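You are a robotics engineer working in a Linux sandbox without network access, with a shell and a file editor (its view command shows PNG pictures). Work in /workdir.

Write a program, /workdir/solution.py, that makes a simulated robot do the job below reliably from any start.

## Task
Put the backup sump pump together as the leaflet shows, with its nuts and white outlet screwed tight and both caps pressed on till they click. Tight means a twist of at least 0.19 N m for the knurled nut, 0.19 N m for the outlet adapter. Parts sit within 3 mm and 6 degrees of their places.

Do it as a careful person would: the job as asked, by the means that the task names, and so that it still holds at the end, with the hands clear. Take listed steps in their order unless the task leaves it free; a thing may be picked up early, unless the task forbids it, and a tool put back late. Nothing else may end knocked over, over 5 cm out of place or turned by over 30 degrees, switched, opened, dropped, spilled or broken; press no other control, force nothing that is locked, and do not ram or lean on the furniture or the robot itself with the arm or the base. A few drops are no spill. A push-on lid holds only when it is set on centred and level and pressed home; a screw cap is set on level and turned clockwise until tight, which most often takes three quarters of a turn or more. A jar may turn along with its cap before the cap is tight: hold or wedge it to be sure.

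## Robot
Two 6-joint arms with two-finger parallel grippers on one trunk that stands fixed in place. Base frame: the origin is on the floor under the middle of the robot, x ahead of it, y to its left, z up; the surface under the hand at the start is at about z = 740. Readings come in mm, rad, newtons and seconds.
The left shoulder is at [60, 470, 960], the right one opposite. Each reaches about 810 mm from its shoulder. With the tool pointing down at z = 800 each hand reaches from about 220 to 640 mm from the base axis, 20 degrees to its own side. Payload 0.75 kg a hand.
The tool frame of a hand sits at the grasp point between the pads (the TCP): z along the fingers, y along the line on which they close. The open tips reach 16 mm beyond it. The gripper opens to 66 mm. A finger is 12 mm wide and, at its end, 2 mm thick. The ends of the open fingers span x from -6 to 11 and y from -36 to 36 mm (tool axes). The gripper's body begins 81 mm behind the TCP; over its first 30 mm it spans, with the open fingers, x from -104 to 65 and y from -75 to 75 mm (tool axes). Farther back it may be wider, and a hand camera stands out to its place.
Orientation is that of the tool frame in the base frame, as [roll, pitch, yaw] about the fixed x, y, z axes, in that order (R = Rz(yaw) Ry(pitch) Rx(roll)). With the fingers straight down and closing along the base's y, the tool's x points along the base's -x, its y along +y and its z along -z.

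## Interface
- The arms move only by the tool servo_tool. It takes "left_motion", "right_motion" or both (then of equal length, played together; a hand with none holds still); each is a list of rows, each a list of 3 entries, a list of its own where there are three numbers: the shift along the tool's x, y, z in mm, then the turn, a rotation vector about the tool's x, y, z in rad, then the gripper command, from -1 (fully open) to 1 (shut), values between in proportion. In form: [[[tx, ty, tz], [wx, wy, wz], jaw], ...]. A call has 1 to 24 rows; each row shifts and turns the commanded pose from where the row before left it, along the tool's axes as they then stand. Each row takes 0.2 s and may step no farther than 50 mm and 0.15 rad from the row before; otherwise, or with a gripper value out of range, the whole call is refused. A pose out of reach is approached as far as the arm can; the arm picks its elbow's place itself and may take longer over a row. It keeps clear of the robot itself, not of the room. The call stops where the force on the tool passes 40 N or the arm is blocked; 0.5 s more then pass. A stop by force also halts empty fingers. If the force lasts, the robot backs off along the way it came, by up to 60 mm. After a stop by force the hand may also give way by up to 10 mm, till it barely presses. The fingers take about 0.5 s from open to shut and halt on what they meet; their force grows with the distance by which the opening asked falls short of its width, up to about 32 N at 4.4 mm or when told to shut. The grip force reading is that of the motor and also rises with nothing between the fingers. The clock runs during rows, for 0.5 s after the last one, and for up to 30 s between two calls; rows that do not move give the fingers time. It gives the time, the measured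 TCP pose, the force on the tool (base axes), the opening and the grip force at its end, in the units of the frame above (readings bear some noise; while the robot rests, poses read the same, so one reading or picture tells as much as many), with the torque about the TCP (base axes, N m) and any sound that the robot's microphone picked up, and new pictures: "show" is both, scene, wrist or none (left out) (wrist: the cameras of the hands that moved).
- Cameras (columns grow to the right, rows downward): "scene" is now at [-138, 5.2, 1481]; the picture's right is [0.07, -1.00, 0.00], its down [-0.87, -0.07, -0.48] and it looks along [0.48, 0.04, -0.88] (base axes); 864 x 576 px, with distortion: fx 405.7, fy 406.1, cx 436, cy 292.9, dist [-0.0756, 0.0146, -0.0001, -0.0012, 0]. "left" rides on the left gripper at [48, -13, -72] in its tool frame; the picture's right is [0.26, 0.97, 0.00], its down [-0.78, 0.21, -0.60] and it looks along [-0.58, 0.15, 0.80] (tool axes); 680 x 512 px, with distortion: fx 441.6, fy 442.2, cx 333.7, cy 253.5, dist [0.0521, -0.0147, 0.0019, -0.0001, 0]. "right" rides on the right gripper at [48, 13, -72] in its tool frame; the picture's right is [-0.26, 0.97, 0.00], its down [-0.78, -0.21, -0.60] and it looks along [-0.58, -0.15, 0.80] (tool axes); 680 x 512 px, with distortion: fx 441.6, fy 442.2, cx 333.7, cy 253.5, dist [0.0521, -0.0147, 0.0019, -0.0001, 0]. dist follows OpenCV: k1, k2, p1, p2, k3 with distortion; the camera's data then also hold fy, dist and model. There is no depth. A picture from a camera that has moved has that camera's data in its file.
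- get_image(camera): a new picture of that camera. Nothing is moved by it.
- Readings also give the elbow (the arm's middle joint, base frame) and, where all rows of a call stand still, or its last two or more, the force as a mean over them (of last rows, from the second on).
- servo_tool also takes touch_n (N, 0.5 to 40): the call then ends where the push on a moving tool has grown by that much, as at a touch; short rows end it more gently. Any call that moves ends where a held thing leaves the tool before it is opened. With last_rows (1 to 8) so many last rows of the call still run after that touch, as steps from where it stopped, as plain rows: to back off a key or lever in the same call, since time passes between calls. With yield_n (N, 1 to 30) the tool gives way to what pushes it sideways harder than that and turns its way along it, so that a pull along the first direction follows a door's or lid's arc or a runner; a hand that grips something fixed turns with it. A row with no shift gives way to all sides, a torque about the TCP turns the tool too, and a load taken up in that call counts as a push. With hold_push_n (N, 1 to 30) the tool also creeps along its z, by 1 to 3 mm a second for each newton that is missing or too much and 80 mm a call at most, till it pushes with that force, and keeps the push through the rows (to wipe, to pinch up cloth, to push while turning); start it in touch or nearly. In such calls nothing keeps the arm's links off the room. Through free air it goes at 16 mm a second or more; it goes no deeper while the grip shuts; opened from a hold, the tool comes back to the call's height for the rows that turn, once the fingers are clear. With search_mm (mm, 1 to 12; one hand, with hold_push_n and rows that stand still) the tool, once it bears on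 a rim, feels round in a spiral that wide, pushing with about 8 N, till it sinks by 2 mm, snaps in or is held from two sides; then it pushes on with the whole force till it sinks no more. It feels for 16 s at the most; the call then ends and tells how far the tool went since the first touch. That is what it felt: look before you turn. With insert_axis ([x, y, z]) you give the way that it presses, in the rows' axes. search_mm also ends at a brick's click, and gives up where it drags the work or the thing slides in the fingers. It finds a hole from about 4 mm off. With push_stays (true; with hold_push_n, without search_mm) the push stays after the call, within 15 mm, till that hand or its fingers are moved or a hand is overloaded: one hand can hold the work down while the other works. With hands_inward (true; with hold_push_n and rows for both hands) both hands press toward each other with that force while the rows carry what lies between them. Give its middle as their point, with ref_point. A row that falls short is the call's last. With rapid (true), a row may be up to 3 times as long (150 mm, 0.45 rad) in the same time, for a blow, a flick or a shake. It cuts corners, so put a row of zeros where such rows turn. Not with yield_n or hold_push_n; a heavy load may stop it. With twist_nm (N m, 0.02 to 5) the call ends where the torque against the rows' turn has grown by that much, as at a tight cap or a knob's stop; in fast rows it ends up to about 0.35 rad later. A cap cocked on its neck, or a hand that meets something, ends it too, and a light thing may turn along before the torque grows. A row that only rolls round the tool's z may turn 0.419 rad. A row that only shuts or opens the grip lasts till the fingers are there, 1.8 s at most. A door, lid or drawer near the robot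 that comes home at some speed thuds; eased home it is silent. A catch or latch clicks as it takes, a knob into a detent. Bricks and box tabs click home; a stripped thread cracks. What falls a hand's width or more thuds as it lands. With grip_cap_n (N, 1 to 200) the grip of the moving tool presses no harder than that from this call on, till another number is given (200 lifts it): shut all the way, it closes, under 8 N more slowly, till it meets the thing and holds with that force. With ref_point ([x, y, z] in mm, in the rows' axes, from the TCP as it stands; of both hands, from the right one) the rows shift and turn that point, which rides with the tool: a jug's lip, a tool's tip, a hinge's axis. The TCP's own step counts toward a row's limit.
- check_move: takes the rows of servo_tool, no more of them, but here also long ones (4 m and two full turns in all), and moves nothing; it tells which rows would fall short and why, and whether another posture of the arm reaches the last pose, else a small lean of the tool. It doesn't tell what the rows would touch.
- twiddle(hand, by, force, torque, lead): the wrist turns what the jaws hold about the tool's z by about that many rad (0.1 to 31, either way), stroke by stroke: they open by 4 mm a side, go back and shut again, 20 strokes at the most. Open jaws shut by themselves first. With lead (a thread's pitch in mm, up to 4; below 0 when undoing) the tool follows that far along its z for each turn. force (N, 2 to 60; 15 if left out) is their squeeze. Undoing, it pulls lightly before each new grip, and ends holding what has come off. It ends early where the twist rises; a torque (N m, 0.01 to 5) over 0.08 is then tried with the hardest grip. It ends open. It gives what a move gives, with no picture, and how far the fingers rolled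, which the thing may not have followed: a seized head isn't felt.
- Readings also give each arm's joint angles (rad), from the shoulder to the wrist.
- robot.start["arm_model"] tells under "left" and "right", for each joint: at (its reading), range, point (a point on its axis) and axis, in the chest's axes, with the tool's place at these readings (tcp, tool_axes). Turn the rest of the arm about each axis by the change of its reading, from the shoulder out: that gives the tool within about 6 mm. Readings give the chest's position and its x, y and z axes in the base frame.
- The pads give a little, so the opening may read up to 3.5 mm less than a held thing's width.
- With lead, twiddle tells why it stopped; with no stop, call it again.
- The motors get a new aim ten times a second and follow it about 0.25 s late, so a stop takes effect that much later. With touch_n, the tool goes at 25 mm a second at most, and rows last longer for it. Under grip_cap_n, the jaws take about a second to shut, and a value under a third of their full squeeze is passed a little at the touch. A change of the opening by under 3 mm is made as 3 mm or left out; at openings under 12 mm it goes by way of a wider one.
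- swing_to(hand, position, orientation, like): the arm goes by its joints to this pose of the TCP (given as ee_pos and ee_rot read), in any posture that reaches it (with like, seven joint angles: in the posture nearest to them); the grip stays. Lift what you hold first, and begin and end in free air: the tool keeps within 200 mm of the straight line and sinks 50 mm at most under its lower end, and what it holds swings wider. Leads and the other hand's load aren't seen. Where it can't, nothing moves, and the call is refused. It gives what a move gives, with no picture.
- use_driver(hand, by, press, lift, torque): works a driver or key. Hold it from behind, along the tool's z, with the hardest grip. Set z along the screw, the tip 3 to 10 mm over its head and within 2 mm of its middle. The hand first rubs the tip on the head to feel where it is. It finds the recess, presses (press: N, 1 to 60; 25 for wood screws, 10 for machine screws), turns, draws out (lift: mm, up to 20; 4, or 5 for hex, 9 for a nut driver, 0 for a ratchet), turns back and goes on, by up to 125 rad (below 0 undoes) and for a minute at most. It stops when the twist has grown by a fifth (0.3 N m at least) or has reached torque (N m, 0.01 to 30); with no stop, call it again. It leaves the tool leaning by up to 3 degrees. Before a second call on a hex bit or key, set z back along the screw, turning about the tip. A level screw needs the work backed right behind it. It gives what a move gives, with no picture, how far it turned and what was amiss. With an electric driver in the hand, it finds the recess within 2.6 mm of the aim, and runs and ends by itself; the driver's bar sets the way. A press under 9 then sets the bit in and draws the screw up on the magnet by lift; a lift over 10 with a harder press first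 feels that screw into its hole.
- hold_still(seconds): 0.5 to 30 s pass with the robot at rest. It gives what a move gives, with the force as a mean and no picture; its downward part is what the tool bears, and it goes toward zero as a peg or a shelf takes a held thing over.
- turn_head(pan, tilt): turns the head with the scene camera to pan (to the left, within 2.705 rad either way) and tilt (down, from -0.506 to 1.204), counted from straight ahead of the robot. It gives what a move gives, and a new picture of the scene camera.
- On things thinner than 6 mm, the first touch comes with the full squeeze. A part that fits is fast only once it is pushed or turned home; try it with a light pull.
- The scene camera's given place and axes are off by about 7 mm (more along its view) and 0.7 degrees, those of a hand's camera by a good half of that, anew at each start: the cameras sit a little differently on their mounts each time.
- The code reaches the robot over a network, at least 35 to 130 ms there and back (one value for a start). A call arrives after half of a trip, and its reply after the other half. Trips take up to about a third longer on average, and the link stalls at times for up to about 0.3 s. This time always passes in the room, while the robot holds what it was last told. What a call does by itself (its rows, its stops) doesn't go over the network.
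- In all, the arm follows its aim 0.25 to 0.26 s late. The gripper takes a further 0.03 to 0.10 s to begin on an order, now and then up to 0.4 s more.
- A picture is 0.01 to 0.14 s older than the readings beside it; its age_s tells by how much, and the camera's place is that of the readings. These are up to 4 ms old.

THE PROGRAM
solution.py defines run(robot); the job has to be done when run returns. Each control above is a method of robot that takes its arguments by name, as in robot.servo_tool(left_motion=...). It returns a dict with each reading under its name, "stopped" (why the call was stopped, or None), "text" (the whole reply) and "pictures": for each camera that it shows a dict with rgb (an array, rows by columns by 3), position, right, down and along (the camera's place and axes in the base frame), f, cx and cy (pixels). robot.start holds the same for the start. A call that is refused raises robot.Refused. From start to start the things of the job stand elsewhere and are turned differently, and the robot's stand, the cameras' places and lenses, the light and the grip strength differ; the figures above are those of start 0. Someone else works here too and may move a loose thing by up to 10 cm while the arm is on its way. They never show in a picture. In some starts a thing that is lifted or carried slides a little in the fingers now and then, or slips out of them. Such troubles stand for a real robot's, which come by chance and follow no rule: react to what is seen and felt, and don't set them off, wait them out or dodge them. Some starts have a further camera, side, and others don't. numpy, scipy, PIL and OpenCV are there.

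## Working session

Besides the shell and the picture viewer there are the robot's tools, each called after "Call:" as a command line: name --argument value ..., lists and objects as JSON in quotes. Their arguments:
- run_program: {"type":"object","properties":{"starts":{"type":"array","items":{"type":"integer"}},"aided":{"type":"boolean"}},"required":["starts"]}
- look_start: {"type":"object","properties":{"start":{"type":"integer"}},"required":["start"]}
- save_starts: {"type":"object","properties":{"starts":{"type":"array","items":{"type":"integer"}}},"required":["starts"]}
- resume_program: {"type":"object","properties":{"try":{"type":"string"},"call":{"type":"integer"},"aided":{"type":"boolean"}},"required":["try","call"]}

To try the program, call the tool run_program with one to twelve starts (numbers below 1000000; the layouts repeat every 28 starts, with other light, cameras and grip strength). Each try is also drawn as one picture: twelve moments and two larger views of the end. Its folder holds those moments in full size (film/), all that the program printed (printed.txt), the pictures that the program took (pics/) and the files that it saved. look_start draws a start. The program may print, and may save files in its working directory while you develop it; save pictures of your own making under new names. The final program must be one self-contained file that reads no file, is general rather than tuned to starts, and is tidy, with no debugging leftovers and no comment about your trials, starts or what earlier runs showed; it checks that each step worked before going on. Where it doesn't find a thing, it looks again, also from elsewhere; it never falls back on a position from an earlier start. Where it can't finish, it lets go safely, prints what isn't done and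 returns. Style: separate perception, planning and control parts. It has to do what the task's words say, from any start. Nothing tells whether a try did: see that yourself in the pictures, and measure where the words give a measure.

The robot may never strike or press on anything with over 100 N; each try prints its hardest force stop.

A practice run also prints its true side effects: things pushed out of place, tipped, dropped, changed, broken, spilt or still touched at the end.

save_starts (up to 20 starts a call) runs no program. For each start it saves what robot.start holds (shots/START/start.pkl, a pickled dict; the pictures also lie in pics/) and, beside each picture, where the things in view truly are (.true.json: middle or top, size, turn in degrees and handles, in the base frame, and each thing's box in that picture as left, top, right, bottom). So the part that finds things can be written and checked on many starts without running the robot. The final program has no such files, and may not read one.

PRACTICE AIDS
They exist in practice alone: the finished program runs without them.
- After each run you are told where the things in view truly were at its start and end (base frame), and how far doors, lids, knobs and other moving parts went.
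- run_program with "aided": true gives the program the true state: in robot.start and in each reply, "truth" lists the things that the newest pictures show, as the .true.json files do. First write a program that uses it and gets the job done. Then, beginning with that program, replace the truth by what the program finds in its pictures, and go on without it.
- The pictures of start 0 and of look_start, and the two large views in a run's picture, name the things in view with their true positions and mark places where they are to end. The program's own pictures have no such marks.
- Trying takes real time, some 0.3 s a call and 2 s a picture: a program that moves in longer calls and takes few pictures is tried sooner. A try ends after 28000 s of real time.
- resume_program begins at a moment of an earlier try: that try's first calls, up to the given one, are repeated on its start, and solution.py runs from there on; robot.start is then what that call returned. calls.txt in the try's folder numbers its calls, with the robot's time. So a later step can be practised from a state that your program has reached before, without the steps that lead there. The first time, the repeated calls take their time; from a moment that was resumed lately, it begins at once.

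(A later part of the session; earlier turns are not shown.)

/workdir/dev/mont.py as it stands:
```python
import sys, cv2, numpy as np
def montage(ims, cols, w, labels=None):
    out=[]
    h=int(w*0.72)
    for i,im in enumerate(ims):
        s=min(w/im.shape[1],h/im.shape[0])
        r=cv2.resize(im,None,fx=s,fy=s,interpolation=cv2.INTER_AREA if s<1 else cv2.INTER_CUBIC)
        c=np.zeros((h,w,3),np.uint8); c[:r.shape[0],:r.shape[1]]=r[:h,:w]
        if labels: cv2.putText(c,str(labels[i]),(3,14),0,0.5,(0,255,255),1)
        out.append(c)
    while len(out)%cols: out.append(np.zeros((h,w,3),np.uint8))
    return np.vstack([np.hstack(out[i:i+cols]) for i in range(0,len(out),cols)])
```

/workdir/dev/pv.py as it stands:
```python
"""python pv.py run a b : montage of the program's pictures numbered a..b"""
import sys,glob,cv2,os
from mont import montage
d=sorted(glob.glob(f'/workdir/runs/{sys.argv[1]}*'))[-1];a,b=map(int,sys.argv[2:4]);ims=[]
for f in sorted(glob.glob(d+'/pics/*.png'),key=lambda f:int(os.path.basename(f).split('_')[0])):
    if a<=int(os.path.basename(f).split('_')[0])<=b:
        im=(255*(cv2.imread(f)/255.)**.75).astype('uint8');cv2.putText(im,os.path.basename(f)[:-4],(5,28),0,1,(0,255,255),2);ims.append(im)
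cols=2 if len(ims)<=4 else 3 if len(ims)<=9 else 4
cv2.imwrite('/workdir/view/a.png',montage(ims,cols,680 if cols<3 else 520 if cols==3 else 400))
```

Call:
run_program --starts '[1010,1011,1012,1013,1014,1015,1016,1017]'

```text
start 1010: the program ran to its end; ended at 1649 s after 666 calls; force stops 0; side effects: none; picture: runs/053_start1010/film.png
truly, at the start (base frame, mm): pump housing middle [524.0, 106.0, 782.0], turned -92.0 degrees; impeller shaft middle [590.0, -95.0, 782.0], turned -90.0 degrees; impeller middle [422.0, 559.0, 766.0], turned -111.0 degrees; seal ring middle [369.0, 369.0, 755.0], turned -87.0 degrees; pump motor middle [534.0, 336.0, 776.0], turned -85.0 degrees; check poppet middle [391.0, -70.0, 759.0], turned -119.0 degrees; riser pipe middle [627.0, -164.0, 780.0], turned -40.0 degrees; float rod middle [590.0, -215.0, 811.0], turned -90.0 degrees; float bumper middle [376.0, 114.0, 747.0], turned -131.0 degrees; float middle [583.0, -383.0, 765.0], turned -144.0 degrees; knurled nut middle [649.0, 140.0, 748.0], turned 129.0 degrees; knurled nut middle [325.0, -39.0, 748.0], turned -113.0 degrees; knurled nut middle [333.0, -101.0, 748.0], turned -151.0 degrees; terminal cap middle [592.0, 495.0, 750.0], turned 33.0 degrees; outlet adapter middle [442.0, -158.0, 763.0], turned 6.0 degrees; float stop middle [512.0, -107.0, 749.0], turned -131.0 degrees
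truly, at the end (base frame, mm): pump housing middle [443.0, 151.0, 782.0], turned -83.0 degrees; impeller shaft middle [442.0, 157.0, 784.0], turned -27.0 degrees; impeller middle [442.0, 156.0, 791.0], turned -95.0 degrees; seal ring middle [442.0, 156.0, 789.0], turned -71.0 degrees; pump motor middle [452.0, 158.0, 828.0], turned -83.0 degrees; check poppet middle [455.0, 40.0, 795.0], turned -105.0 degrees; riser pipe middle [456.0, 40.0, 855.0], turned -11.0 degrees; float rod middle [429.0, 272.0, 815.0], turned 57.0 degrees; float bumper middle [429.0, 272.0, 777.0], turned -17.0 degrees; float middle [429.0, 272.0, 809.0], turned -40.0 degrees; knurled nut middle [417.0, 98.0, 820.0], turned 172.0 degrees; knurled nut middle [506.0, 164.0, 820.0], turned 165.0 degrees; knurled nut middle [404.0, 208.0, 820.0], turned 169.0 degrees; terminal cap middle [443.0, 157.0, 864.0], turned -5.0 degrees; outlet adapter middle [456.0, 40.0, 814.0], turned 85.0 degrees; float stop middle [429.0, 272.0, 882.0], turned -19.0 degrees
Setback: the bumper is not seen where it should be.
The nut withstands 0.34 N m.
The nut withstands 0.33 N m.
The nut withstands 0.41 N m.
The nut withstands 0.39 N m.
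The nut withstands 0.42 N m.
The nut withstands 0.44 N m.
The adapter withstands 0.36 N m.
The pump is together; 2 clicks were heard.

start 1011: the program ran to its end; ended at 1179 s after 488 calls; force stops 0; side effects: standby rod is still touched; picture: runs/053_start1011/film.png
truly, at the start (base frame, mm): pump housing middle [414.0, 80.0, 782.0], turned -94.0 degrees; impeller shaft middle [540.0, -95.0, 782.0], turned -90.0 degrees; impeller middle [380.0, 580.0, 766.0], turned 141.0 degrees; seal ring middle [328.0, 386.0, 755.0], turned -86.0 degrees; pump motor middle [487.0, 347.0, 776.0], turned 168.0 degrees; check poppet middle [587.0, -158.0, 759.0], turned -55.0 degrees; riser pipe middle [303.0, -105.0, 780.0], turned 96.0 degrees; float rod middle [540.0, -215.0, 811.0], turned -90.0 degrees; float bumper middle [344.0, -283.0, 747.0], turned 70.0 degrees; float middle [643.0, -269.0, 765.0], turned 157.0 degrees; knurled nut middle [291.0, 170.0, 748.0], turned -72.0 degrees; knurled nut middle [449.0, -135.0, 748.0], turned -175.0 degrees; knurled nut middle [532.0, 209.0, 748.0], turned -112.0 degrees; terminal cap middle [603.0, 490.0, 750.0], turned -108.0 degrees; outlet adapter middle [347.0, -176.0, 763.0], turned -57.0 degrees; float stop middle [238.0, 66.0, 749.0], turned 77.0 degrees
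truly, at the end (base frame, mm): pump housing middle [414.0, 81.0, 782.0], turned -94.0 degrees; impeller shaft middle [414.0, 87.0, 784.0], turned -104.0 degrees; impeller middle [414.0, 87.0, 791.0], turned 72.0 degrees; seal ring middle [415.0, 87.0, 789.0], turned -66.0 degrees; pump motor middle [425.0, 85.0, 828.0], turned -94.0 degrees; check poppet middle [406.0, -31.0, 795.0], turned -28.0 degrees; riser pipe middle [407.0, -31.0, 855.0], turned 167.0 degrees; float rod middle [245.0, 371.0, 1042.0], turned -131.0 degrees; float bumper middle [344.0, -283.0, 747.0], turned 70.0 degrees; float middle [643.0, -269.0, 765.0], turned 157.0 degrees; knurled nut middle [386.0, 144.0, 820.0], turned -64.0 degrees; knurled nut middle [378.0, 34.0, 820.0], turned -100.0 degrees; knurled nut middle [478.0, 82.0, 820.0], turned -66.0 degrees; terminal cap middle [603.0, 490.0, 750.0], turned -108.0 degrees; outlet adapter middle [406.0, -31.0, 814.0], turned -31.0 degrees; float stop middle [238.0, 66.0, 749.0], turned 77.0 degrees
Setback: the nut is not seen where it should be.
The nut withstands 0.40 N m.
The nut withstands 0.34 N m.
The nut withstands 0.40 N m.
The nut withstands 0.39 N m.
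The nut withstands 0.34 N m.
The nut withstands 0.34 N m.
The adapter withstands 0.40 N m.
Setback: the rod is not seen where it should be.
Setback: the rod cannot be set down as it is held.
Setback: the rod cannot be passed on as it is held.
Setback: there is no room to put the rod down.
Setback: the rod cannot be passed on as it is held.
Setback: there is no room to put the rod down.
Setback: the rod cannot be passed on as it is held.
Stopped: the rod cannot be passed on as it is held. Not done: fit the rod, fit the bumper, fit the float, fit the cap, fit the stop.
While withdrawing: there is no room to put the rod down.

start 1012: the program ran to its end; ended at 1491 s after 617 calls; force stops 1, the hardest at 40 N; side effects: none; picture: runs/053_start1012/film.png
truly, at the start (base frame, mm): pump housing middle [546.0, 133.0, 782.0], turned -91.0 degrees; impeller shaft middle [590.0, -95.0, 782.0], turned -90.0 degrees; impeller middle [361.0, 546.0, 766.0], turned -116.0 degrees; seal ring middle [379.0, 369.0, 755.0], turned -91.0 degrees; pump motor middle [544.0, 380.0, 776.0], turned -144.0 degrees; check poppet middle [508.0, -261.0, 759.0], turned -114.0 degrees; riser pipe middle [484.0, -323.0, 780.0], turned 91.0 degrees; float rod middle [590.0, -215.0, 811.0], turned -90.0 degrees; float bumper middle [419.0, -300.0, 747.0], turned 42.0 degrees; float middle [475.0, -139.0, 765.0], turned 33.0 degrees; knurled nut middle [521.0, -60.0, 748.0], turned 144.0 degrees; knurled nut middle [395.0, -102.0, 748.0], turned 51.0 degrees; knurled nut middle [340.0, -163.0, 748.0], turned 113.0 degrees; terminal cap middle [590.0, 579.0, 750.0], turned -77.0 degrees; outlet adapter middle [407.0, 109.0, 763.0], turned 17.0 degrees; float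 stop middle [448.0, -76.0, 749.0], turned -57.0 degrees
truly, at the end (base frame, mm): pump housing middle [475.0, 189.0, 782.0], turned -89.0 degrees; impeller shaft middle [475.0, 196.0, 784.0], turned 110.0 degrees; impeller middle [475.0, 196.0, 790.0], turned -143.0 degrees; seal ring middle [476.0, 195.0, 789.0], turned -68.0 degrees; pump motor middle [486.0, 196.0, 828.0], turned -89.0 degrees; check poppet middle [477.0, 78.0, 795.0], turned 0.0 degrees; riser pipe middle [477.0, 77.0, 855.0], turned -139.0 degrees; float rod middle [473.0, 311.0, 815.0], turned -51.0 degrees; float bumper middle [473.0, 311.0, 777.0], turned 99.0 degrees; float middle [473.0, 312.0, 809.0], turned 96.0 degrees; knurled nut middle [444.0, 139.0, 820.0], turned -109.0 degrees; knurled nut middle [539.0, 197.0, 820.0], turned -35.0 degrees; knurled nut middle [442.0, 250.0, 820.0], turned 48.0 degrees; terminal cap middle [476.0, 196.0, 864.0], turned -121.0 degrees; outlet adapter middle [477.0, 77.0, 814.0], turned 31.0 degrees; float stop middle [473.0, 311.0, 882.0], turned -78.0 degrees
The nut withstands 0.40 N m.
The nut withstands 0.30 N m.
The nut withstands 0.40 N m.
The nut withstands 0.34 N m.
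The nut withstands 0.36 N m.
The nut withstands 0.42 N m.
The adapter withstands 0.41 N m.
The pump is together; 2 clicks were heard.

start 1013: the program ran to its end; ended at 1487 s after 593 calls; force stops 0; side effects: none; picture: runs/053_start1013/film.png
truly, at the start (base frame, mm): pump housing middle [516.0, 111.0, 782.0], turned -92.0 degrees; impeller shaft middle [590.0, -95.0, 782.0], turned -90.0 degrees; impeller middle [406.0, 584.0, 766.0], turned -171.0 degrees; seal ring middle [371.0, 369.0, 755.0], turned -87.0 degrees; pump motor middle [561.0, 356.0, 776.0], turned -69.0 degrees; check poppet middle [408.0, -268.0, 759.0], turned 137.0 degrees; riser pipe middle [304.0, -113.0, 780.0], turned -39.0 degrees; float rod middle [590.0, -215.0, 811.0], turned -90.0 degrees; float bumper middle [504.0, -151.0, 747.0], turned 101.0 degrees; float middle [469.0, -369.0, 765.0], turned -132.0 degrees; knurled nut middle [479.0, -75.0, 748.0], turned -86.0 degrees; knurled nut middle [384.0, 214.0, 748.0], turned -20.0 degrees; knurled nut middle [296.0, 228.0, 748.0], turned 48.0 degrees; terminal cap middle [723.0, 437.0, 750.0], turned -153.0 degrees; outlet adapter middle [703.0, -242.0, 763.0], turned 147.0 degrees; float stop middle [403.0, -123.0, 749.0], turned -162.0 degrees
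truly, at the end (base frame, mm): pump housing middle [438.0, 165.0, 782.0], turned -89.0 degrees; impeller shaft middle [437.0, 170.0, 784.0], turned -32.0 degrees; impeller middle [437.0, 170.0, 790.0], turned -178.0 degrees; seal ring middle [439.0, 169.0, 789.0], turned -66.0 degrees; pump motor middle [447.0, 171.0, 828.0], turned -88.0 degrees; check poppet middle [440.0, 53.0, 795.0], turned -57.0 degrees; riser pipe middle [440.0, 52.0, 855.0], turned -15.0 degrees; float rod middle [436.0, 287.0, 815.0], turned 61.0 degrees; float bumper middle [435.0, 286.0, 777.0], turned 162.0 degrees; float middle [435.0, 286.0, 809.0], turned -25.0 degrees; knurled nut middle [407.0, 114.0, 820.0], turned 137.0 degrees; knurled nut middle [405.0, 225.0, 820.0], turned -43.0 degrees; knurled nut middle [502.0, 172.0, 820.0], turned 69.0 degrees; terminal cap middle [437.0, 170.0, 864.0], turned -91.0 degrees; outlet adapter middle [440.0, 53.0, 814.0], turned -167.0 degrees; float stop middle [436.0, 287.0, 882.0], turned -78.0 degrees
The nut withstands 0.45 N m.
The nut withstands 0.31 N m.
The nut withstands 0.29 N m.
The nut withstands 0.45 N m.
The nut withstands 0.32 N m.
The nut withstands 0.40 N m.
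The adapter withstands 0.33 N m.
The pump is together; 2 clicks were heard.

start 1014: the program ran to its end; ended at 1460 s after 624 calls; force stops 0; side effects: none; picture: runs/053_start1014/film.png
truly, at the start (base frame, mm): pump housing middle [512.0, 75.0, 782.0], turned 96.0 degrees; impeller shaft middle [640.0, -95.0, 782.0], turned -90.0 degrees; impeller middle [557.0, 623.0, 766.0], turned -177.0 degrees; seal ring middle [393.0, 383.0, 750.0], turned -91.0 degrees; pump motor middle [600.0, 349.0, 776.0], turned 122.0 degrees; check poppet middle [698.0, -206.0, 759.0], turned 116.0 degrees; riser pipe middle [500.0, -316.0, 780.0], turned 110.0 degrees; float rod middle [640.0, -215.0, 811.0], turned -90.0 degrees; float bumper middle [384.0, -40.0, 747.0], turned -15.0 degrees; float middle [543.0, -239.0, 765.0], turned -44.0 degrees; knurled nut middle [387.0, -90.0, 748.0], turned 45.0 degrees; knurled nut middle [340.0, 54.0, 748.0], turned -118.0 degrees; knurled nut middle [410.0, 272.0, 748.0], turned 7.0 degrees; terminal cap middle [555.0, 517.0, 750.0], turned -24.0 degrees; outlet adapter middle [406.0, -198.0, 763.0], turned -123.0 degrees; float stop middle [337.0, -96.0, 749.0], turned -116.0 degrees
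truly, at the end (base frame, mm): pump housing middle [435.0, 130.0, 782.0], turned 92.0 degrees; impeller shaft middle [435.0, 124.0, 784.0], turned -33.0 degrees; impeller middle [435.0, 124.0, 791.0], turned 101.0 degrees; seal ring middle [436.0, 125.0, 789.0], turned -76.0 degrees; pump motor middle [425.0, 124.0, 828.0], turned 92.0 degrees; check poppet middle [431.0, 242.0, 795.0], turned -130.0 degrees; riser pipe middle [431.0, 242.0, 855.0], turned 180.0 degrees; float rod middle [439.0, 8.0, 815.0], turned -62.0 degrees; float bumper middle [439.0, 8.0, 777.0], turned -28.0 degrees; float middle [439.0, 9.0, 809.0], turned -48.0 degrees; knurled nut middle [465.0, 181.0, 820.0], turned 7.0 degrees; knurled nut middle [371.0, 122.0, 820.0], turned -69.0 degrees; knurled nut middle [469.0, 70.0, 820.0], turned -58.0 degrees; terminal cap middle [435.0, 124.0, 864.0], turned -83.0 degrees; outlet adapter middle [431.0, 242.0, 814.0], turned -56.0 degrees; float stop middle [439.0, 8.0, 882.0], turned -107.0 degrees
The nut withstands 0.34 N m.
The nut withstands 0.38 N m.
The nut withstands 0.34 N m.
The nut withstands 0.30 N m.
The nut withstands 0.39 N m.
The nut withstands 0.32 N m.
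The adapter withstands 0.34 N m.
The pump is together; 2 clicks were heard.

start 1015: the program ran to its end; ended at 1600 s after 620 calls; force stops 0; side effects: none; picture: runs/053_start1015/film.png
truly, at the start (base frame, mm): pump housing middle [526.0, 66.0, 782.0], turned -91.0 degrees; impeller shaft middle [640.0, -145.0, 782.0], turned -90.0 degrees; impeller middle [410.0, 509.0, 766.0], turned 47.0 degrees; seal ring middle [396.0, 370.0, 749.0], turned -94.0 degrees; pump motor middle [660.0, 439.0, 776.0], turned 111.0 degrees; check poppet middle [534.0, -110.0, 759.0], turned -96.0 degrees; riser pipe middle [548.0, -291.0, 780.0], turned 175.0 degrees; float rod middle [640.0, -265.0, 811.0], turned -90.0 degrees; float bumper middle [694.0, -305.0, 747.0], turned -161.0 degrees; float middle [535.0, -406.0, 765.0], turned 79.0 degrees; knurled nut middle [371.0, 44.0, 748.0], turned -166.0 degrees; knurled nut middle [628.0, 298.0, 748.0], turned 102.0 degrees; knurled nut middle [580.0, -144.0, 748.0], turned -165.0 degrees; terminal cap middle [527.0, 471.0, 750.0], turned -76.0 degrees; outlet adapter middle [425.0, -308.0, 763.0], turned 72.0 degrees; float stop middle [402.0, -129.0, 749.0], turned -147.0 degrees
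truly, at the end (base frame, mm): pump housing middle [431.0, 155.0, 782.0], turned -89.0 degrees; impeller shaft middle [431.0, 162.0, 784.0], turned -33.0 degrees; impeller middle [431.0, 162.0, 790.0], turned 55.0 degrees; seal ring middle [432.0, 161.0, 789.0], turned -160.0 degrees; pump motor middle [442.0, 161.0, 828.0], turned -89.0 degrees; check poppet middle [434.0, 43.0, 795.0], turned -104.0 degrees; riser pipe middle [434.0, 43.0, 855.0], turned -80.0 degrees; float rod middle [430.0, 277.0, 815.0], turned 53.0 degrees; float bumper middle [429.0, 277.0, 777.0], turned -55.0 degrees; float middle [430.0, 277.0, 809.0], turned -131.0 degrees; knurled nut middle [495.0, 162.0, 820.0], turned -89.0 degrees; knurled nut middle [398.0, 216.0, 820.0], turned 7.0 degrees; knurled nut middle [400.0, 105.0, 820.0], turned -99.0 degrees; terminal cap middle [432.0, 161.0, 864.0], turned -143.0 degrees; outlet adapter middle [433.0, 43.0, 814.0], turned 9.0 degrees; float stop middle [430.0, 277.0, 882.0], turned -31.0 degrees
Setback: the nut is not seen where it should be.
The nut withstands 0.40 N m.
The nut withstands 0.35 N m.
The nut withstands 0.37 N m.
The nut withstands 0.41 N m.
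The nut withstands 0.30 N m.
The nut withstands 0.41 N m.
The adapter withstands 0.38 N m.
The pump is together; 2 clicks were heard.

start 1016: the program ran to its end; ended at 1728 s after 702 calls; force stops 0; side effects: none; picture: runs/053_start1016/film.png
truly, at the start (base frame, mm): pump housing middle [505.0, 114.0, 782.0], turned -90.0 degrees; impeller shaft middle [590.0, -95.0, 782.0], turned -90.0 degrees; impeller middle [397.0, 604.0, 766.0], turned 81.0 degrees; seal ring middle [335.0, 368.0, 752.0], turned -90.0 degrees; pump motor middle [554.0, 352.0, 776.0], turned -23.0 degrees; check poppet middle [392.0, -34.0, 759.0], turned 149.0 degrees; riser pipe middle [582.0, -341.0, 780.0], turned 24.0 degrees; float rod middle [590.0, -215.0, 811.0], turned -90.0 degrees; float bumper middle [613.0, 25.0, 747.0], turned -88.0 degrees; float middle [493.0, -195.0, 765.0], turned -21.0 degrees; knurled nut middle [390.0, 180.0, 748.0], turned 50.0 degrees; knurled nut middle [659.0, 133.0, 748.0], turned -166.0 degrees; knurled nut middle [408.0, -274.0, 748.0], turned 45.0 degrees; terminal cap middle [475.0, 511.0, 750.0], turned 79.0 degrees; outlet adapter middle [477.0, -80.0, 763.0], turned 114.0 degrees; float stop middle [305.0, -85.0, 749.0], turned 0.0 degrees
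truly, at the end (base frame, mm): pump housing middle [436.0, 163.0, 782.0], turned -89.0 degrees; impeller shaft middle [436.0, 169.0, 785.0], turned -26.0 degrees; impeller middle [436.0, 169.0, 790.0], turned -54.0 degrees; seal ring middle [436.0, 168.0, 789.0], turned -28.0 degrees; pump motor middle [446.0, 170.0, 828.0], turned -88.0 degrees; check poppet middle [439.0, 50.0, 795.0], turned 158.0 degrees; riser pipe middle [439.0, 51.0, 855.0], turned 117.0 degrees; float rod middle [433.0, 285.0, 816.0], turned 86.0 degrees; float bumper middle [457.0, 257.0, 753.0], turned 56.0 degrees; float middle [493.0, -195.0, 765.0], turned -21.0 degrees; knurled nut middle [500.0, 170.0, 820.0], turned 45.0 degrees; knurled nut middle [403.0, 224.0, 820.0], turned 75.0 degrees; knurled nut middle [405.0, 113.0, 820.0], turned -142.0 degrees; terminal cap middle [475.0, 511.0, 750.0], turned 79.0 degrees; outlet adapter middle [439.0, 51.0, 814.0], turned 167.0 degrees; float stop middle [305.0, -85.0, 749.0], turned 0.0 degrees
Setback: the ring is not on its seat.
The nut withstands 0.33 N m.
The nut withstands 0.34 N m.
The nut withstands 0.42 N m.
The nut withstands 0.40 N m.
The nut withstands 0.34 N m.
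The nut withstands 0.38 N m.
The adapter withstands 0.37 N m.
Setback: the bumper is not seen where it should be.
Setback: the bumper is not on its seat.
Setback: the fingers did not get the bumper.
Setback: the fingers did not get the bumper.
Setback: the fingers did not get the bumper.
Setback: the fingers did not get the bumper.
Setback: the bumper is not in the hand.
Stopped: the bumper is not in the hand. Not done: fit the bumper, fit the float, fit the cap, fit the stop.

start 1017: the program ran to its end; ended at 1410 s after 589 calls; force stops 0; side effects: none; picture: runs/053_start1017/film.png
truly, at the start (base frame, mm): pump housing middle [521.0, 147.0, 782.0], turned 80.0 degrees; impeller shaft middle [590.0, -95.0, 782.0], turned -90.0 degrees; impeller middle [534.0, 577.0, 766.0], turned 83.0 degrees; seal ring middle [375.0, 385.0, 755.0], turned -90.0 degrees; pump motor middle [541.0, 383.0, 776.0], turned -93.0 degrees; check poppet middle [505.0, -174.0, 759.0], turned -25.0 degrees; riser pipe middle [448.0, -147.0, 780.0], turned -144.0 degrees; float rod middle [590.0, -215.0, 811.0], turned -90.0 degrees; float bumper middle [360.0, -8.0, 747.0], turned 109.0 degrees; float middle [451.0, -273.0, 765.0], turned -114.0 degrees; knurled nut middle [306.0, 46.0, 748.0], turned 115.0 degrees; knurled nut middle [339.0, 246.0, 748.0], turned 143.0 degrees; knurled nut middle [466.0, -39.0, 748.0], turned -42.0 degrees; terminal cap middle [330.0, 504.0, 750.0], turned 117.0 degrees; outlet adapter middle [331.0, 122.0, 763.0], turned 30.0 degrees; float stop middle [403.0, -75.0, 749.0], turned -3.0 degrees
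truly, at the end (base frame, mm): pump housing middle [495.0, 164.0, 782.0], turned 77.0 degrees; impeller shaft middle [494.0, 158.0, 784.0], turned 24.0 degrees; impeller middle [494.0, 158.0, 790.0], turned 24.0 degrees; seal ring middle [494.0, 157.0, 789.0], turned -130.0 degrees; pump motor middle [484.0, 160.0, 828.0], turned 77.0 degrees; check poppet middle [519.0, 273.0, 795.0], turned 75.0 degrees; riser pipe middle [520.0, 273.0, 855.0], turned -97.0 degrees; float rod middle [468.0, 45.0, 815.0], turned -94.0 degrees; float bumper middle [468.0, 45.0, 777.0], turned 29.0 degrees; float middle [468.0, 44.0, 809.0], turned -161.0 degrees; knurled nut middle [431.0, 172.0, 820.0], turned 117.0 degrees; knurled nut middle [512.0, 97.0, 820.0], turned 23.0 degrees; knurled nut middle [537.0, 205.0, 820.0], turned -78.0 degrees; terminal cap middle [494.0, 158.0, 864.0], turned 77.0 degrees; outlet adapter middle [520.0, 273.0, 814.0], turned 39.0 degrees; float stop middle [468.0, 45.0, 882.0], turned -14.0 degrees
The nut withstands 0.37 N m.
The nut withstands 0.36 N m.
The nut withstands 0.41 N m.
The nut withstands 0.33 N m.
The nut withstands 0.33 N m.
The nut withstands 0.35 N m.
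The adapter withstands 0.51 N m.
The pump is together; 2 clicks were heard.
```

```bash
cd /workdir/dev; sort -k2 -n mem.txt | tail -2; ls /workdir/runs/053_start1011/pics/*.png | xargs -n1 basename | tail -32 | tr '\n' ' '; echo; ls /workdir/runs/053_start1016/pics/*.png | xargs -n1 basename | tail -80 | tr '\n' ' '; python pv.py 053_start1011 445 500
```

```text
21:55:03 2085 260 259 258 
21:45:46 2086 260 259 258 
478_right.png 480_right.png 482_right.png 483_right.png 484_right.png 485_right.png 486_right.png 488_right.png 492_right.png 493_right.png 494_right.png 496_right.png 498_right.png 500_left.png 501_left.png 502_left.png 509_left.png 510_left.png 511_left.png 512_left.png 516_left.png 517_left.png 521_left.png 527_left.png 529_left.png 531_left.png 533_left.png 534_left.png 536_left.png 537_left.png 538_left.png 542_left.png 
602_left.png 603_left.png 604_left.png 605_left.png 609_left.png 610_left.png 612_left.png 614_left.png 615_left.png 616_left.png 618_left.png 620_left.png 621_left.png 623_left.png 627_left.png 628_left.png 629_left.png 631_left.png 632_left.png 633_left.png 634_left.png 635_left.png 636_left.png 640_left.png 641_left.png 642_left.png 643_left.png 649_right.png 650_right.png 654_left.png 655_left.png 656_left.png 659_left.png 660_left.png 661_left.png 664_left.png 665_left.png 666_left.png 670_left.png 671_left.png 672_left.png 673_left.png 674_left.png 675_left.png 677_left.png 678_left.png 679_left.png 683_left.png 684_left.png 686_left.png 690_left.png 692_left.png 694_left.png 695_left.png 696_left.png 702_left.png 704_left.png 707_left.png 708_left.png 709_left.png 715_left.png 717_left.png 719_left.png 720_left.png 721_left.png 729_left.png 731_left.png 733_left.png 734_left.png 737_left.png 743_left.png 745_left.png 747_left.png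 748_left.png 749_left.png 752_left.png 755_left.png 756_left.png 757_left.png 760_left.png 
```

View /workdir/view/a.png

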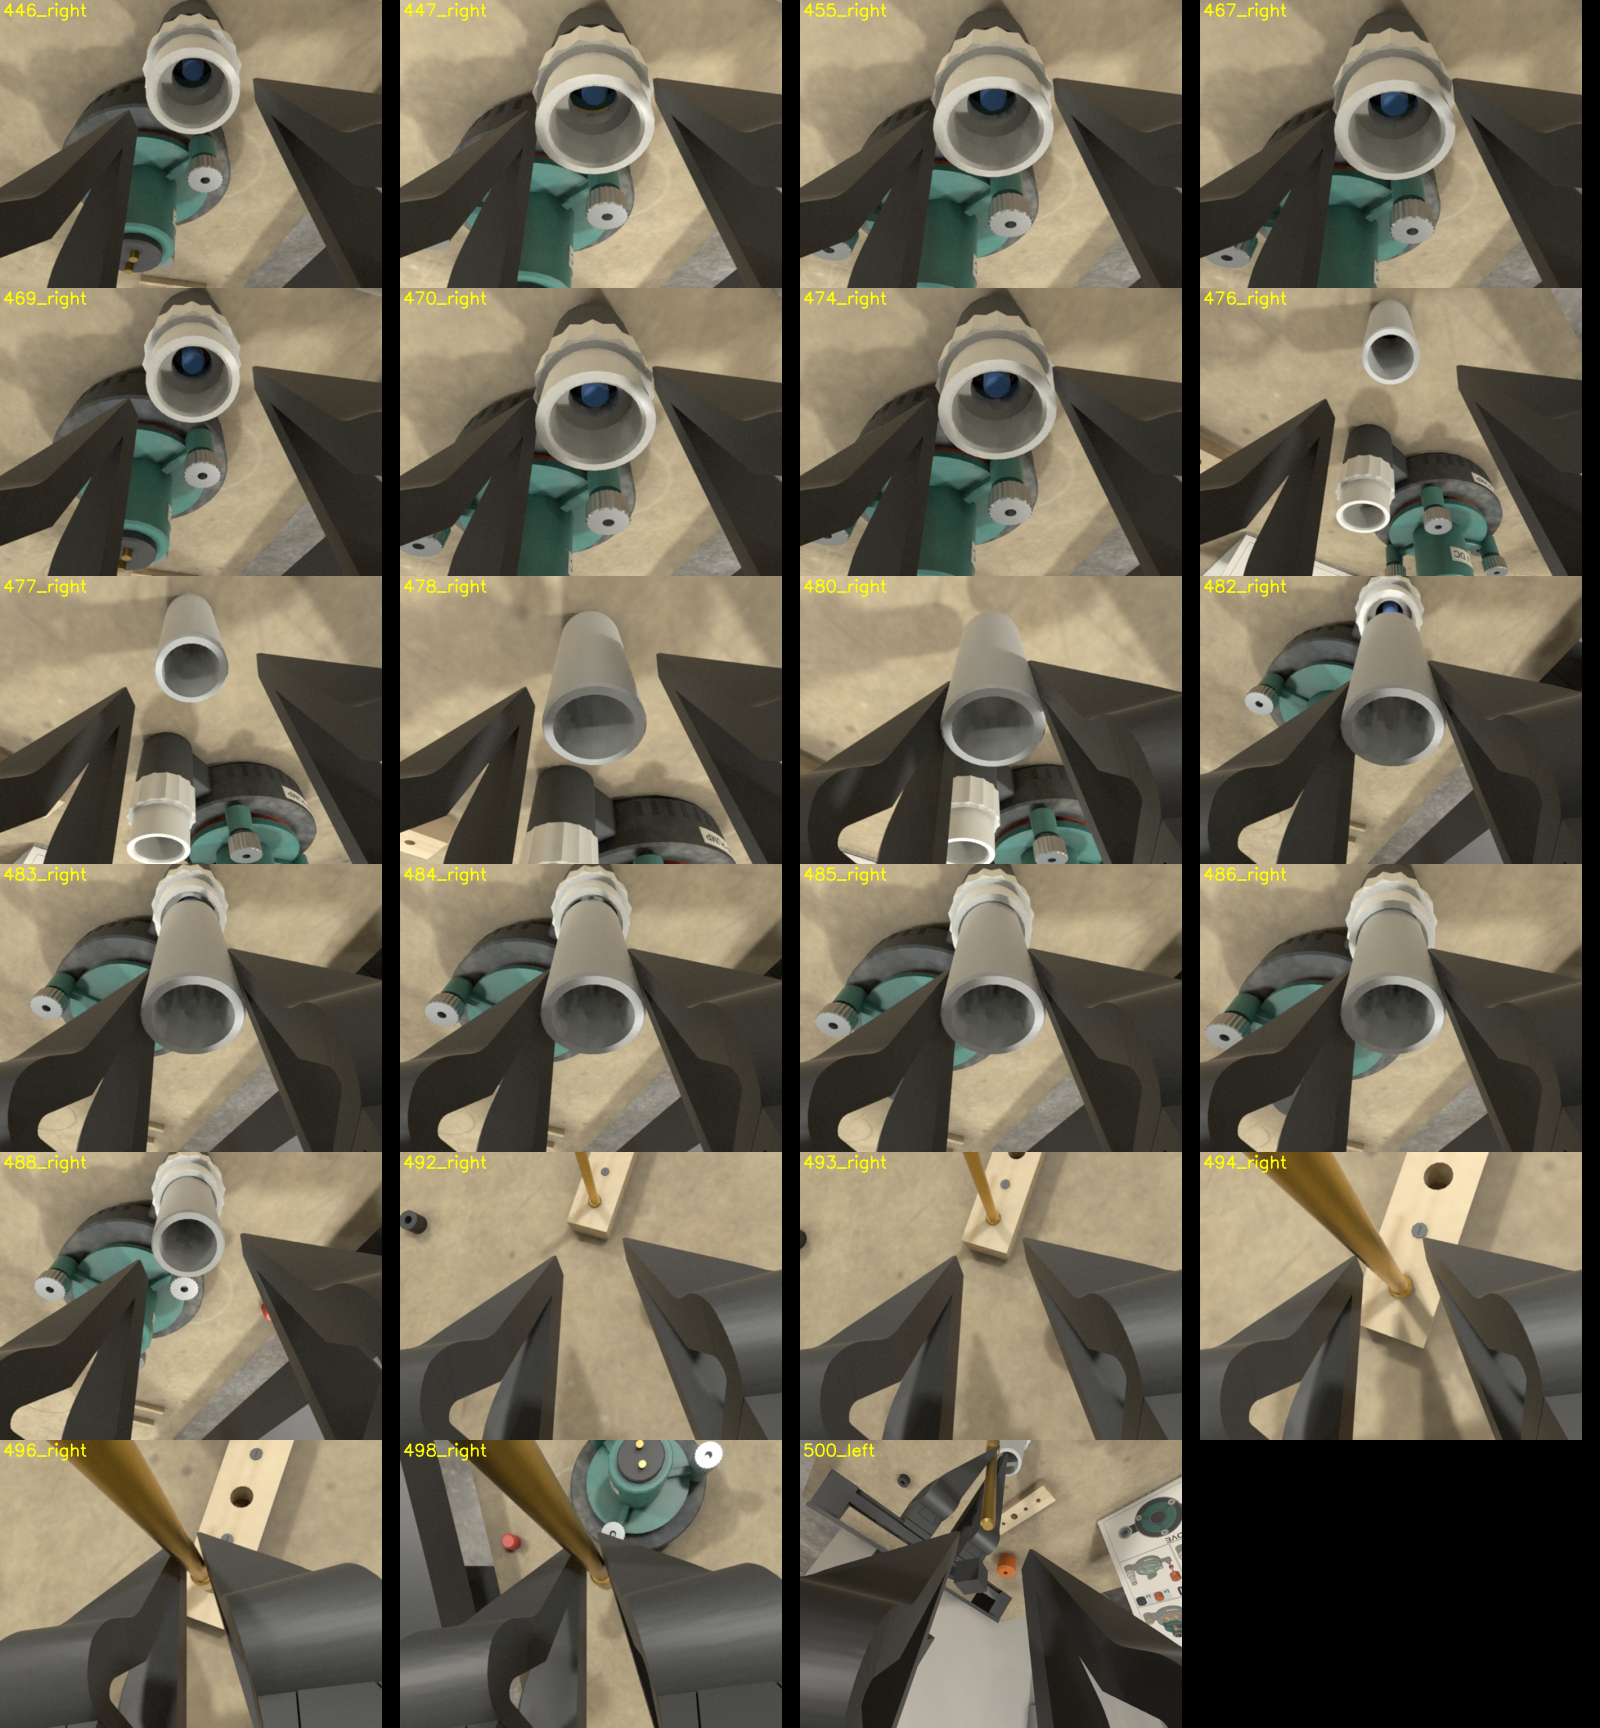

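```bash
cd /workdir/dev; python pv.py 053_start1011 501 545
```

```text
(no output)
```

View /workdir/view/a.png

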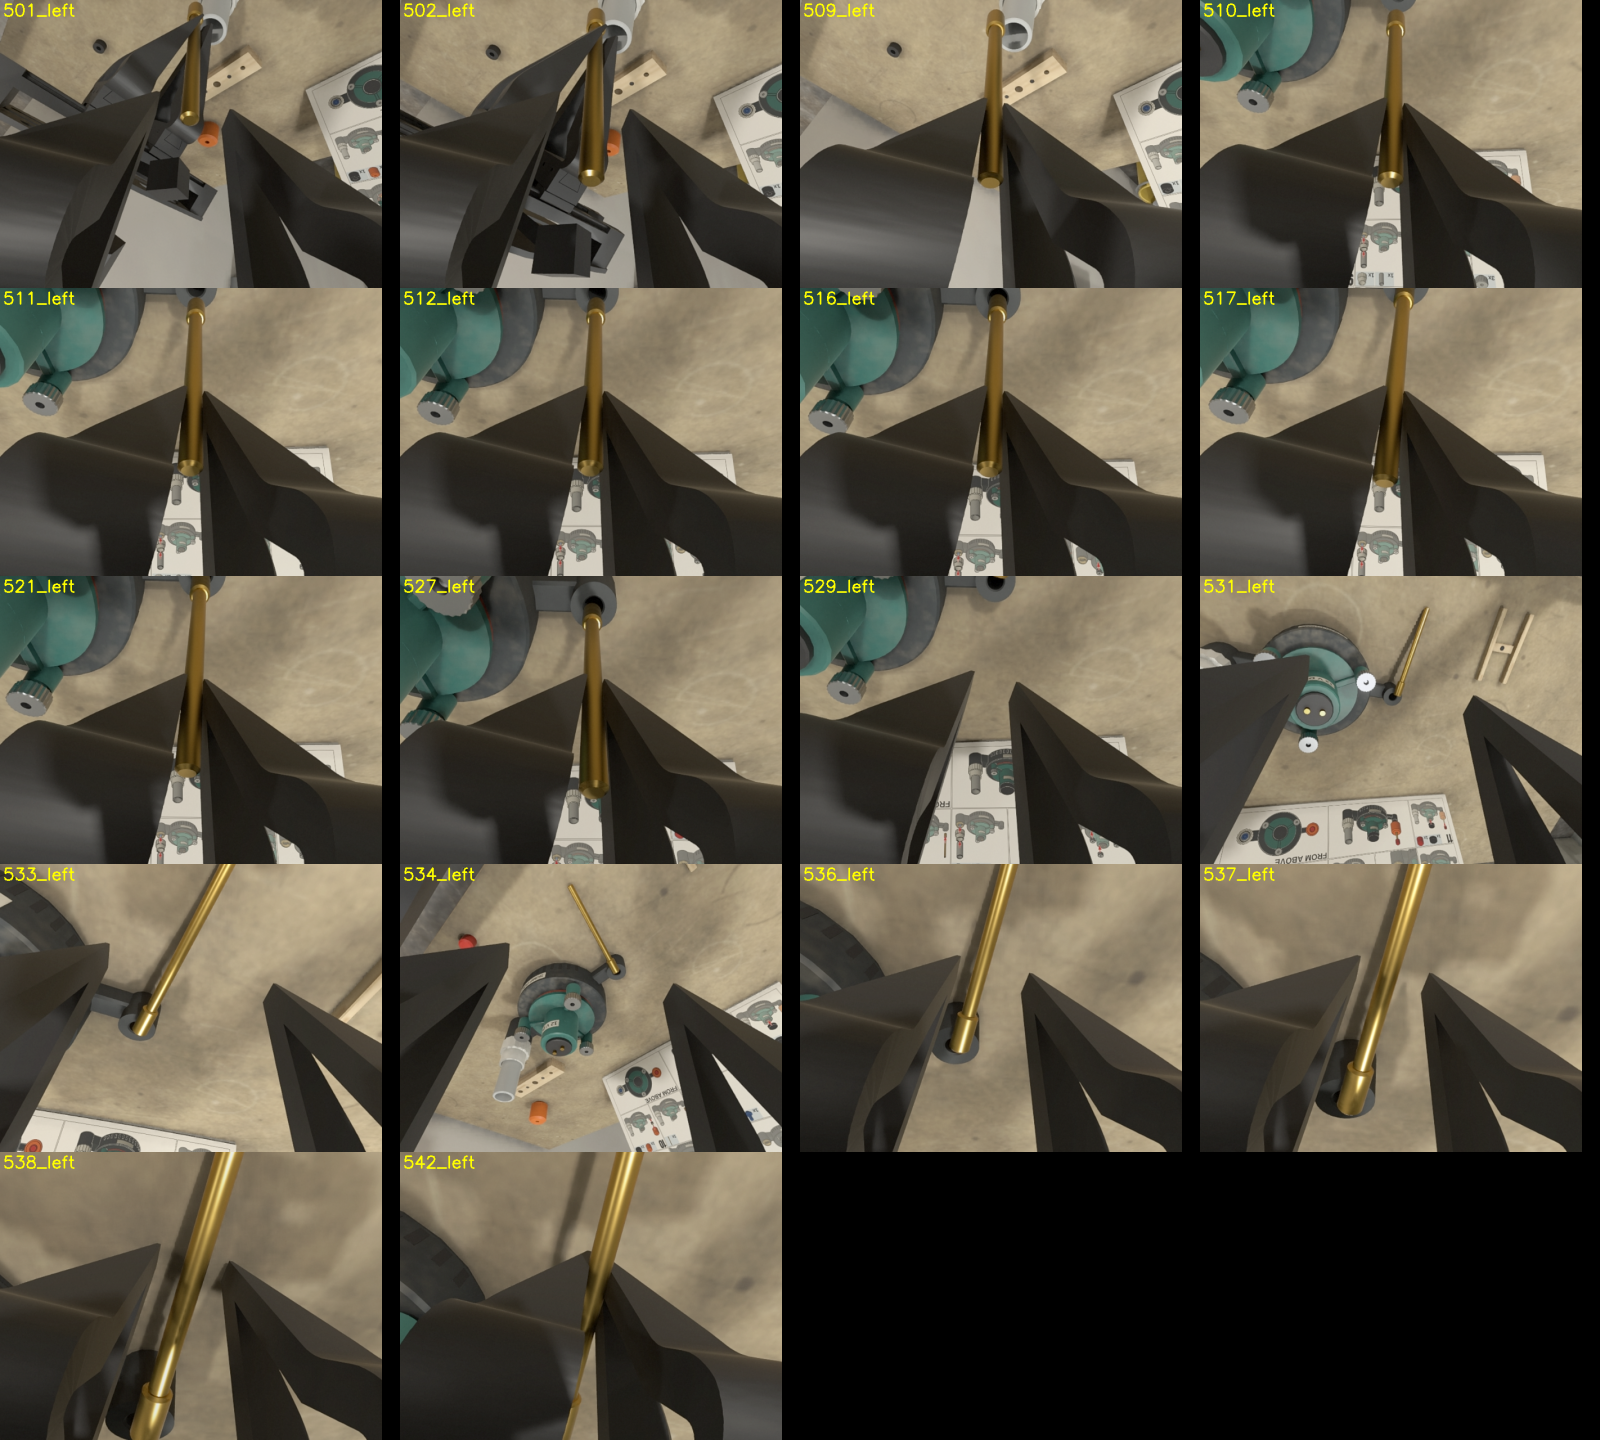

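```bash
cd /workdir/dev; python pv.py 053_start1016 627 672
```

```text
(no output)
```

View /workdir/view/a.png

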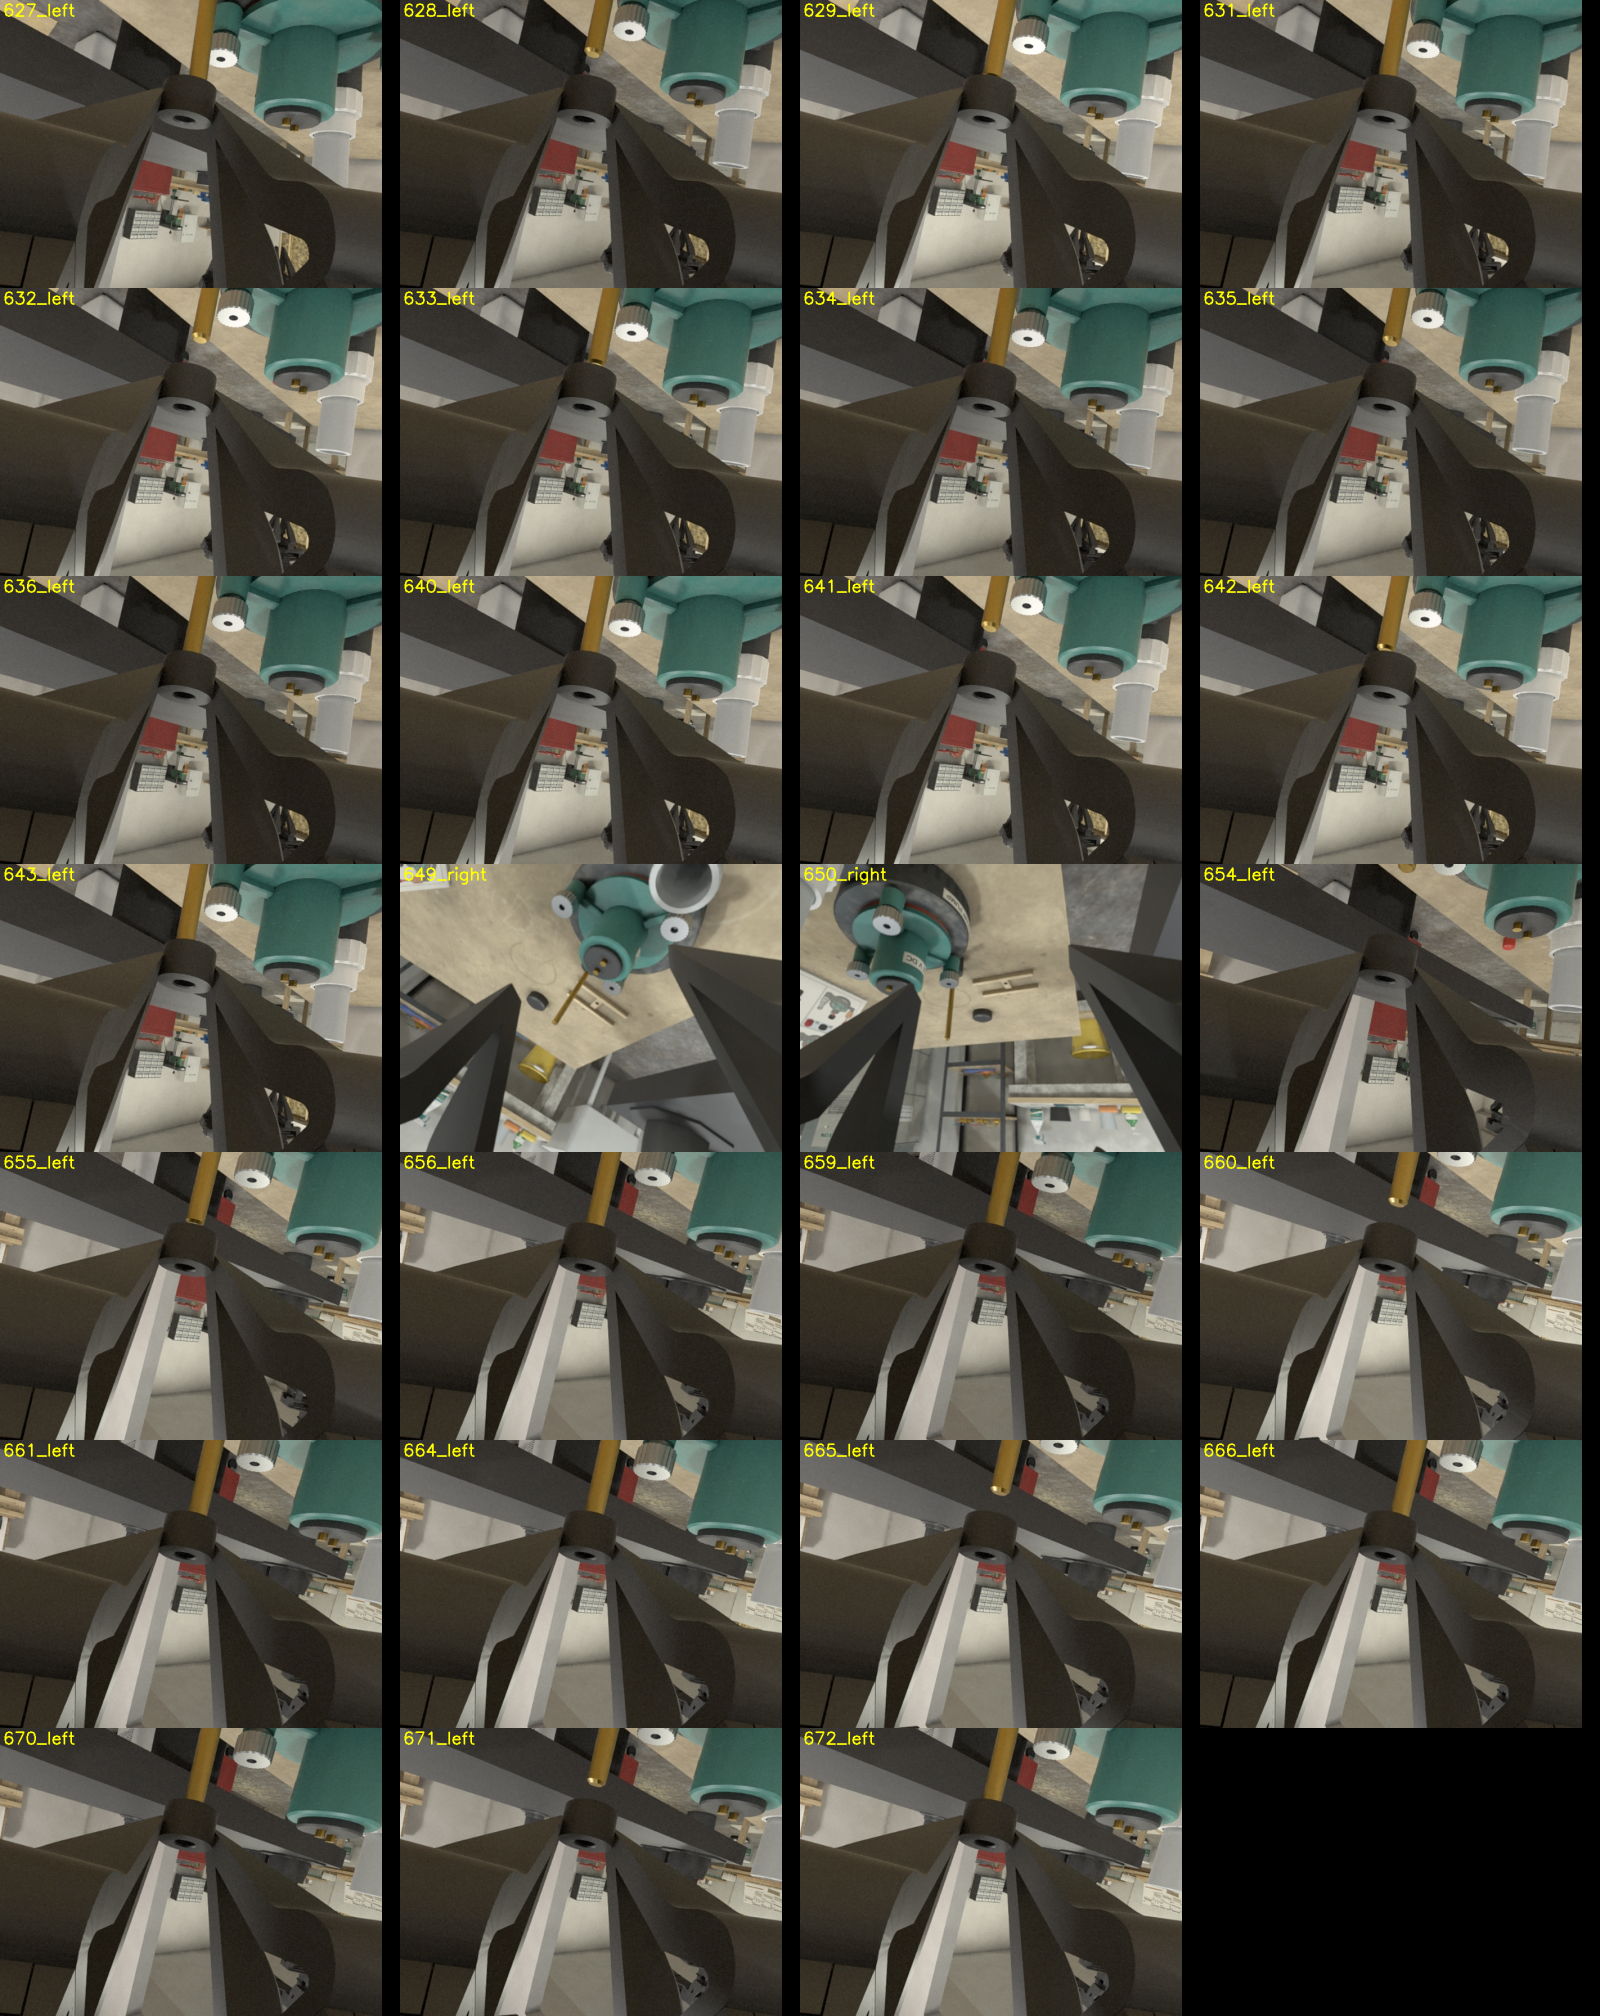

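```bash
cd /workdir/dev; python pv.py 053_start1016 673 737
```

```text
(no output)
```

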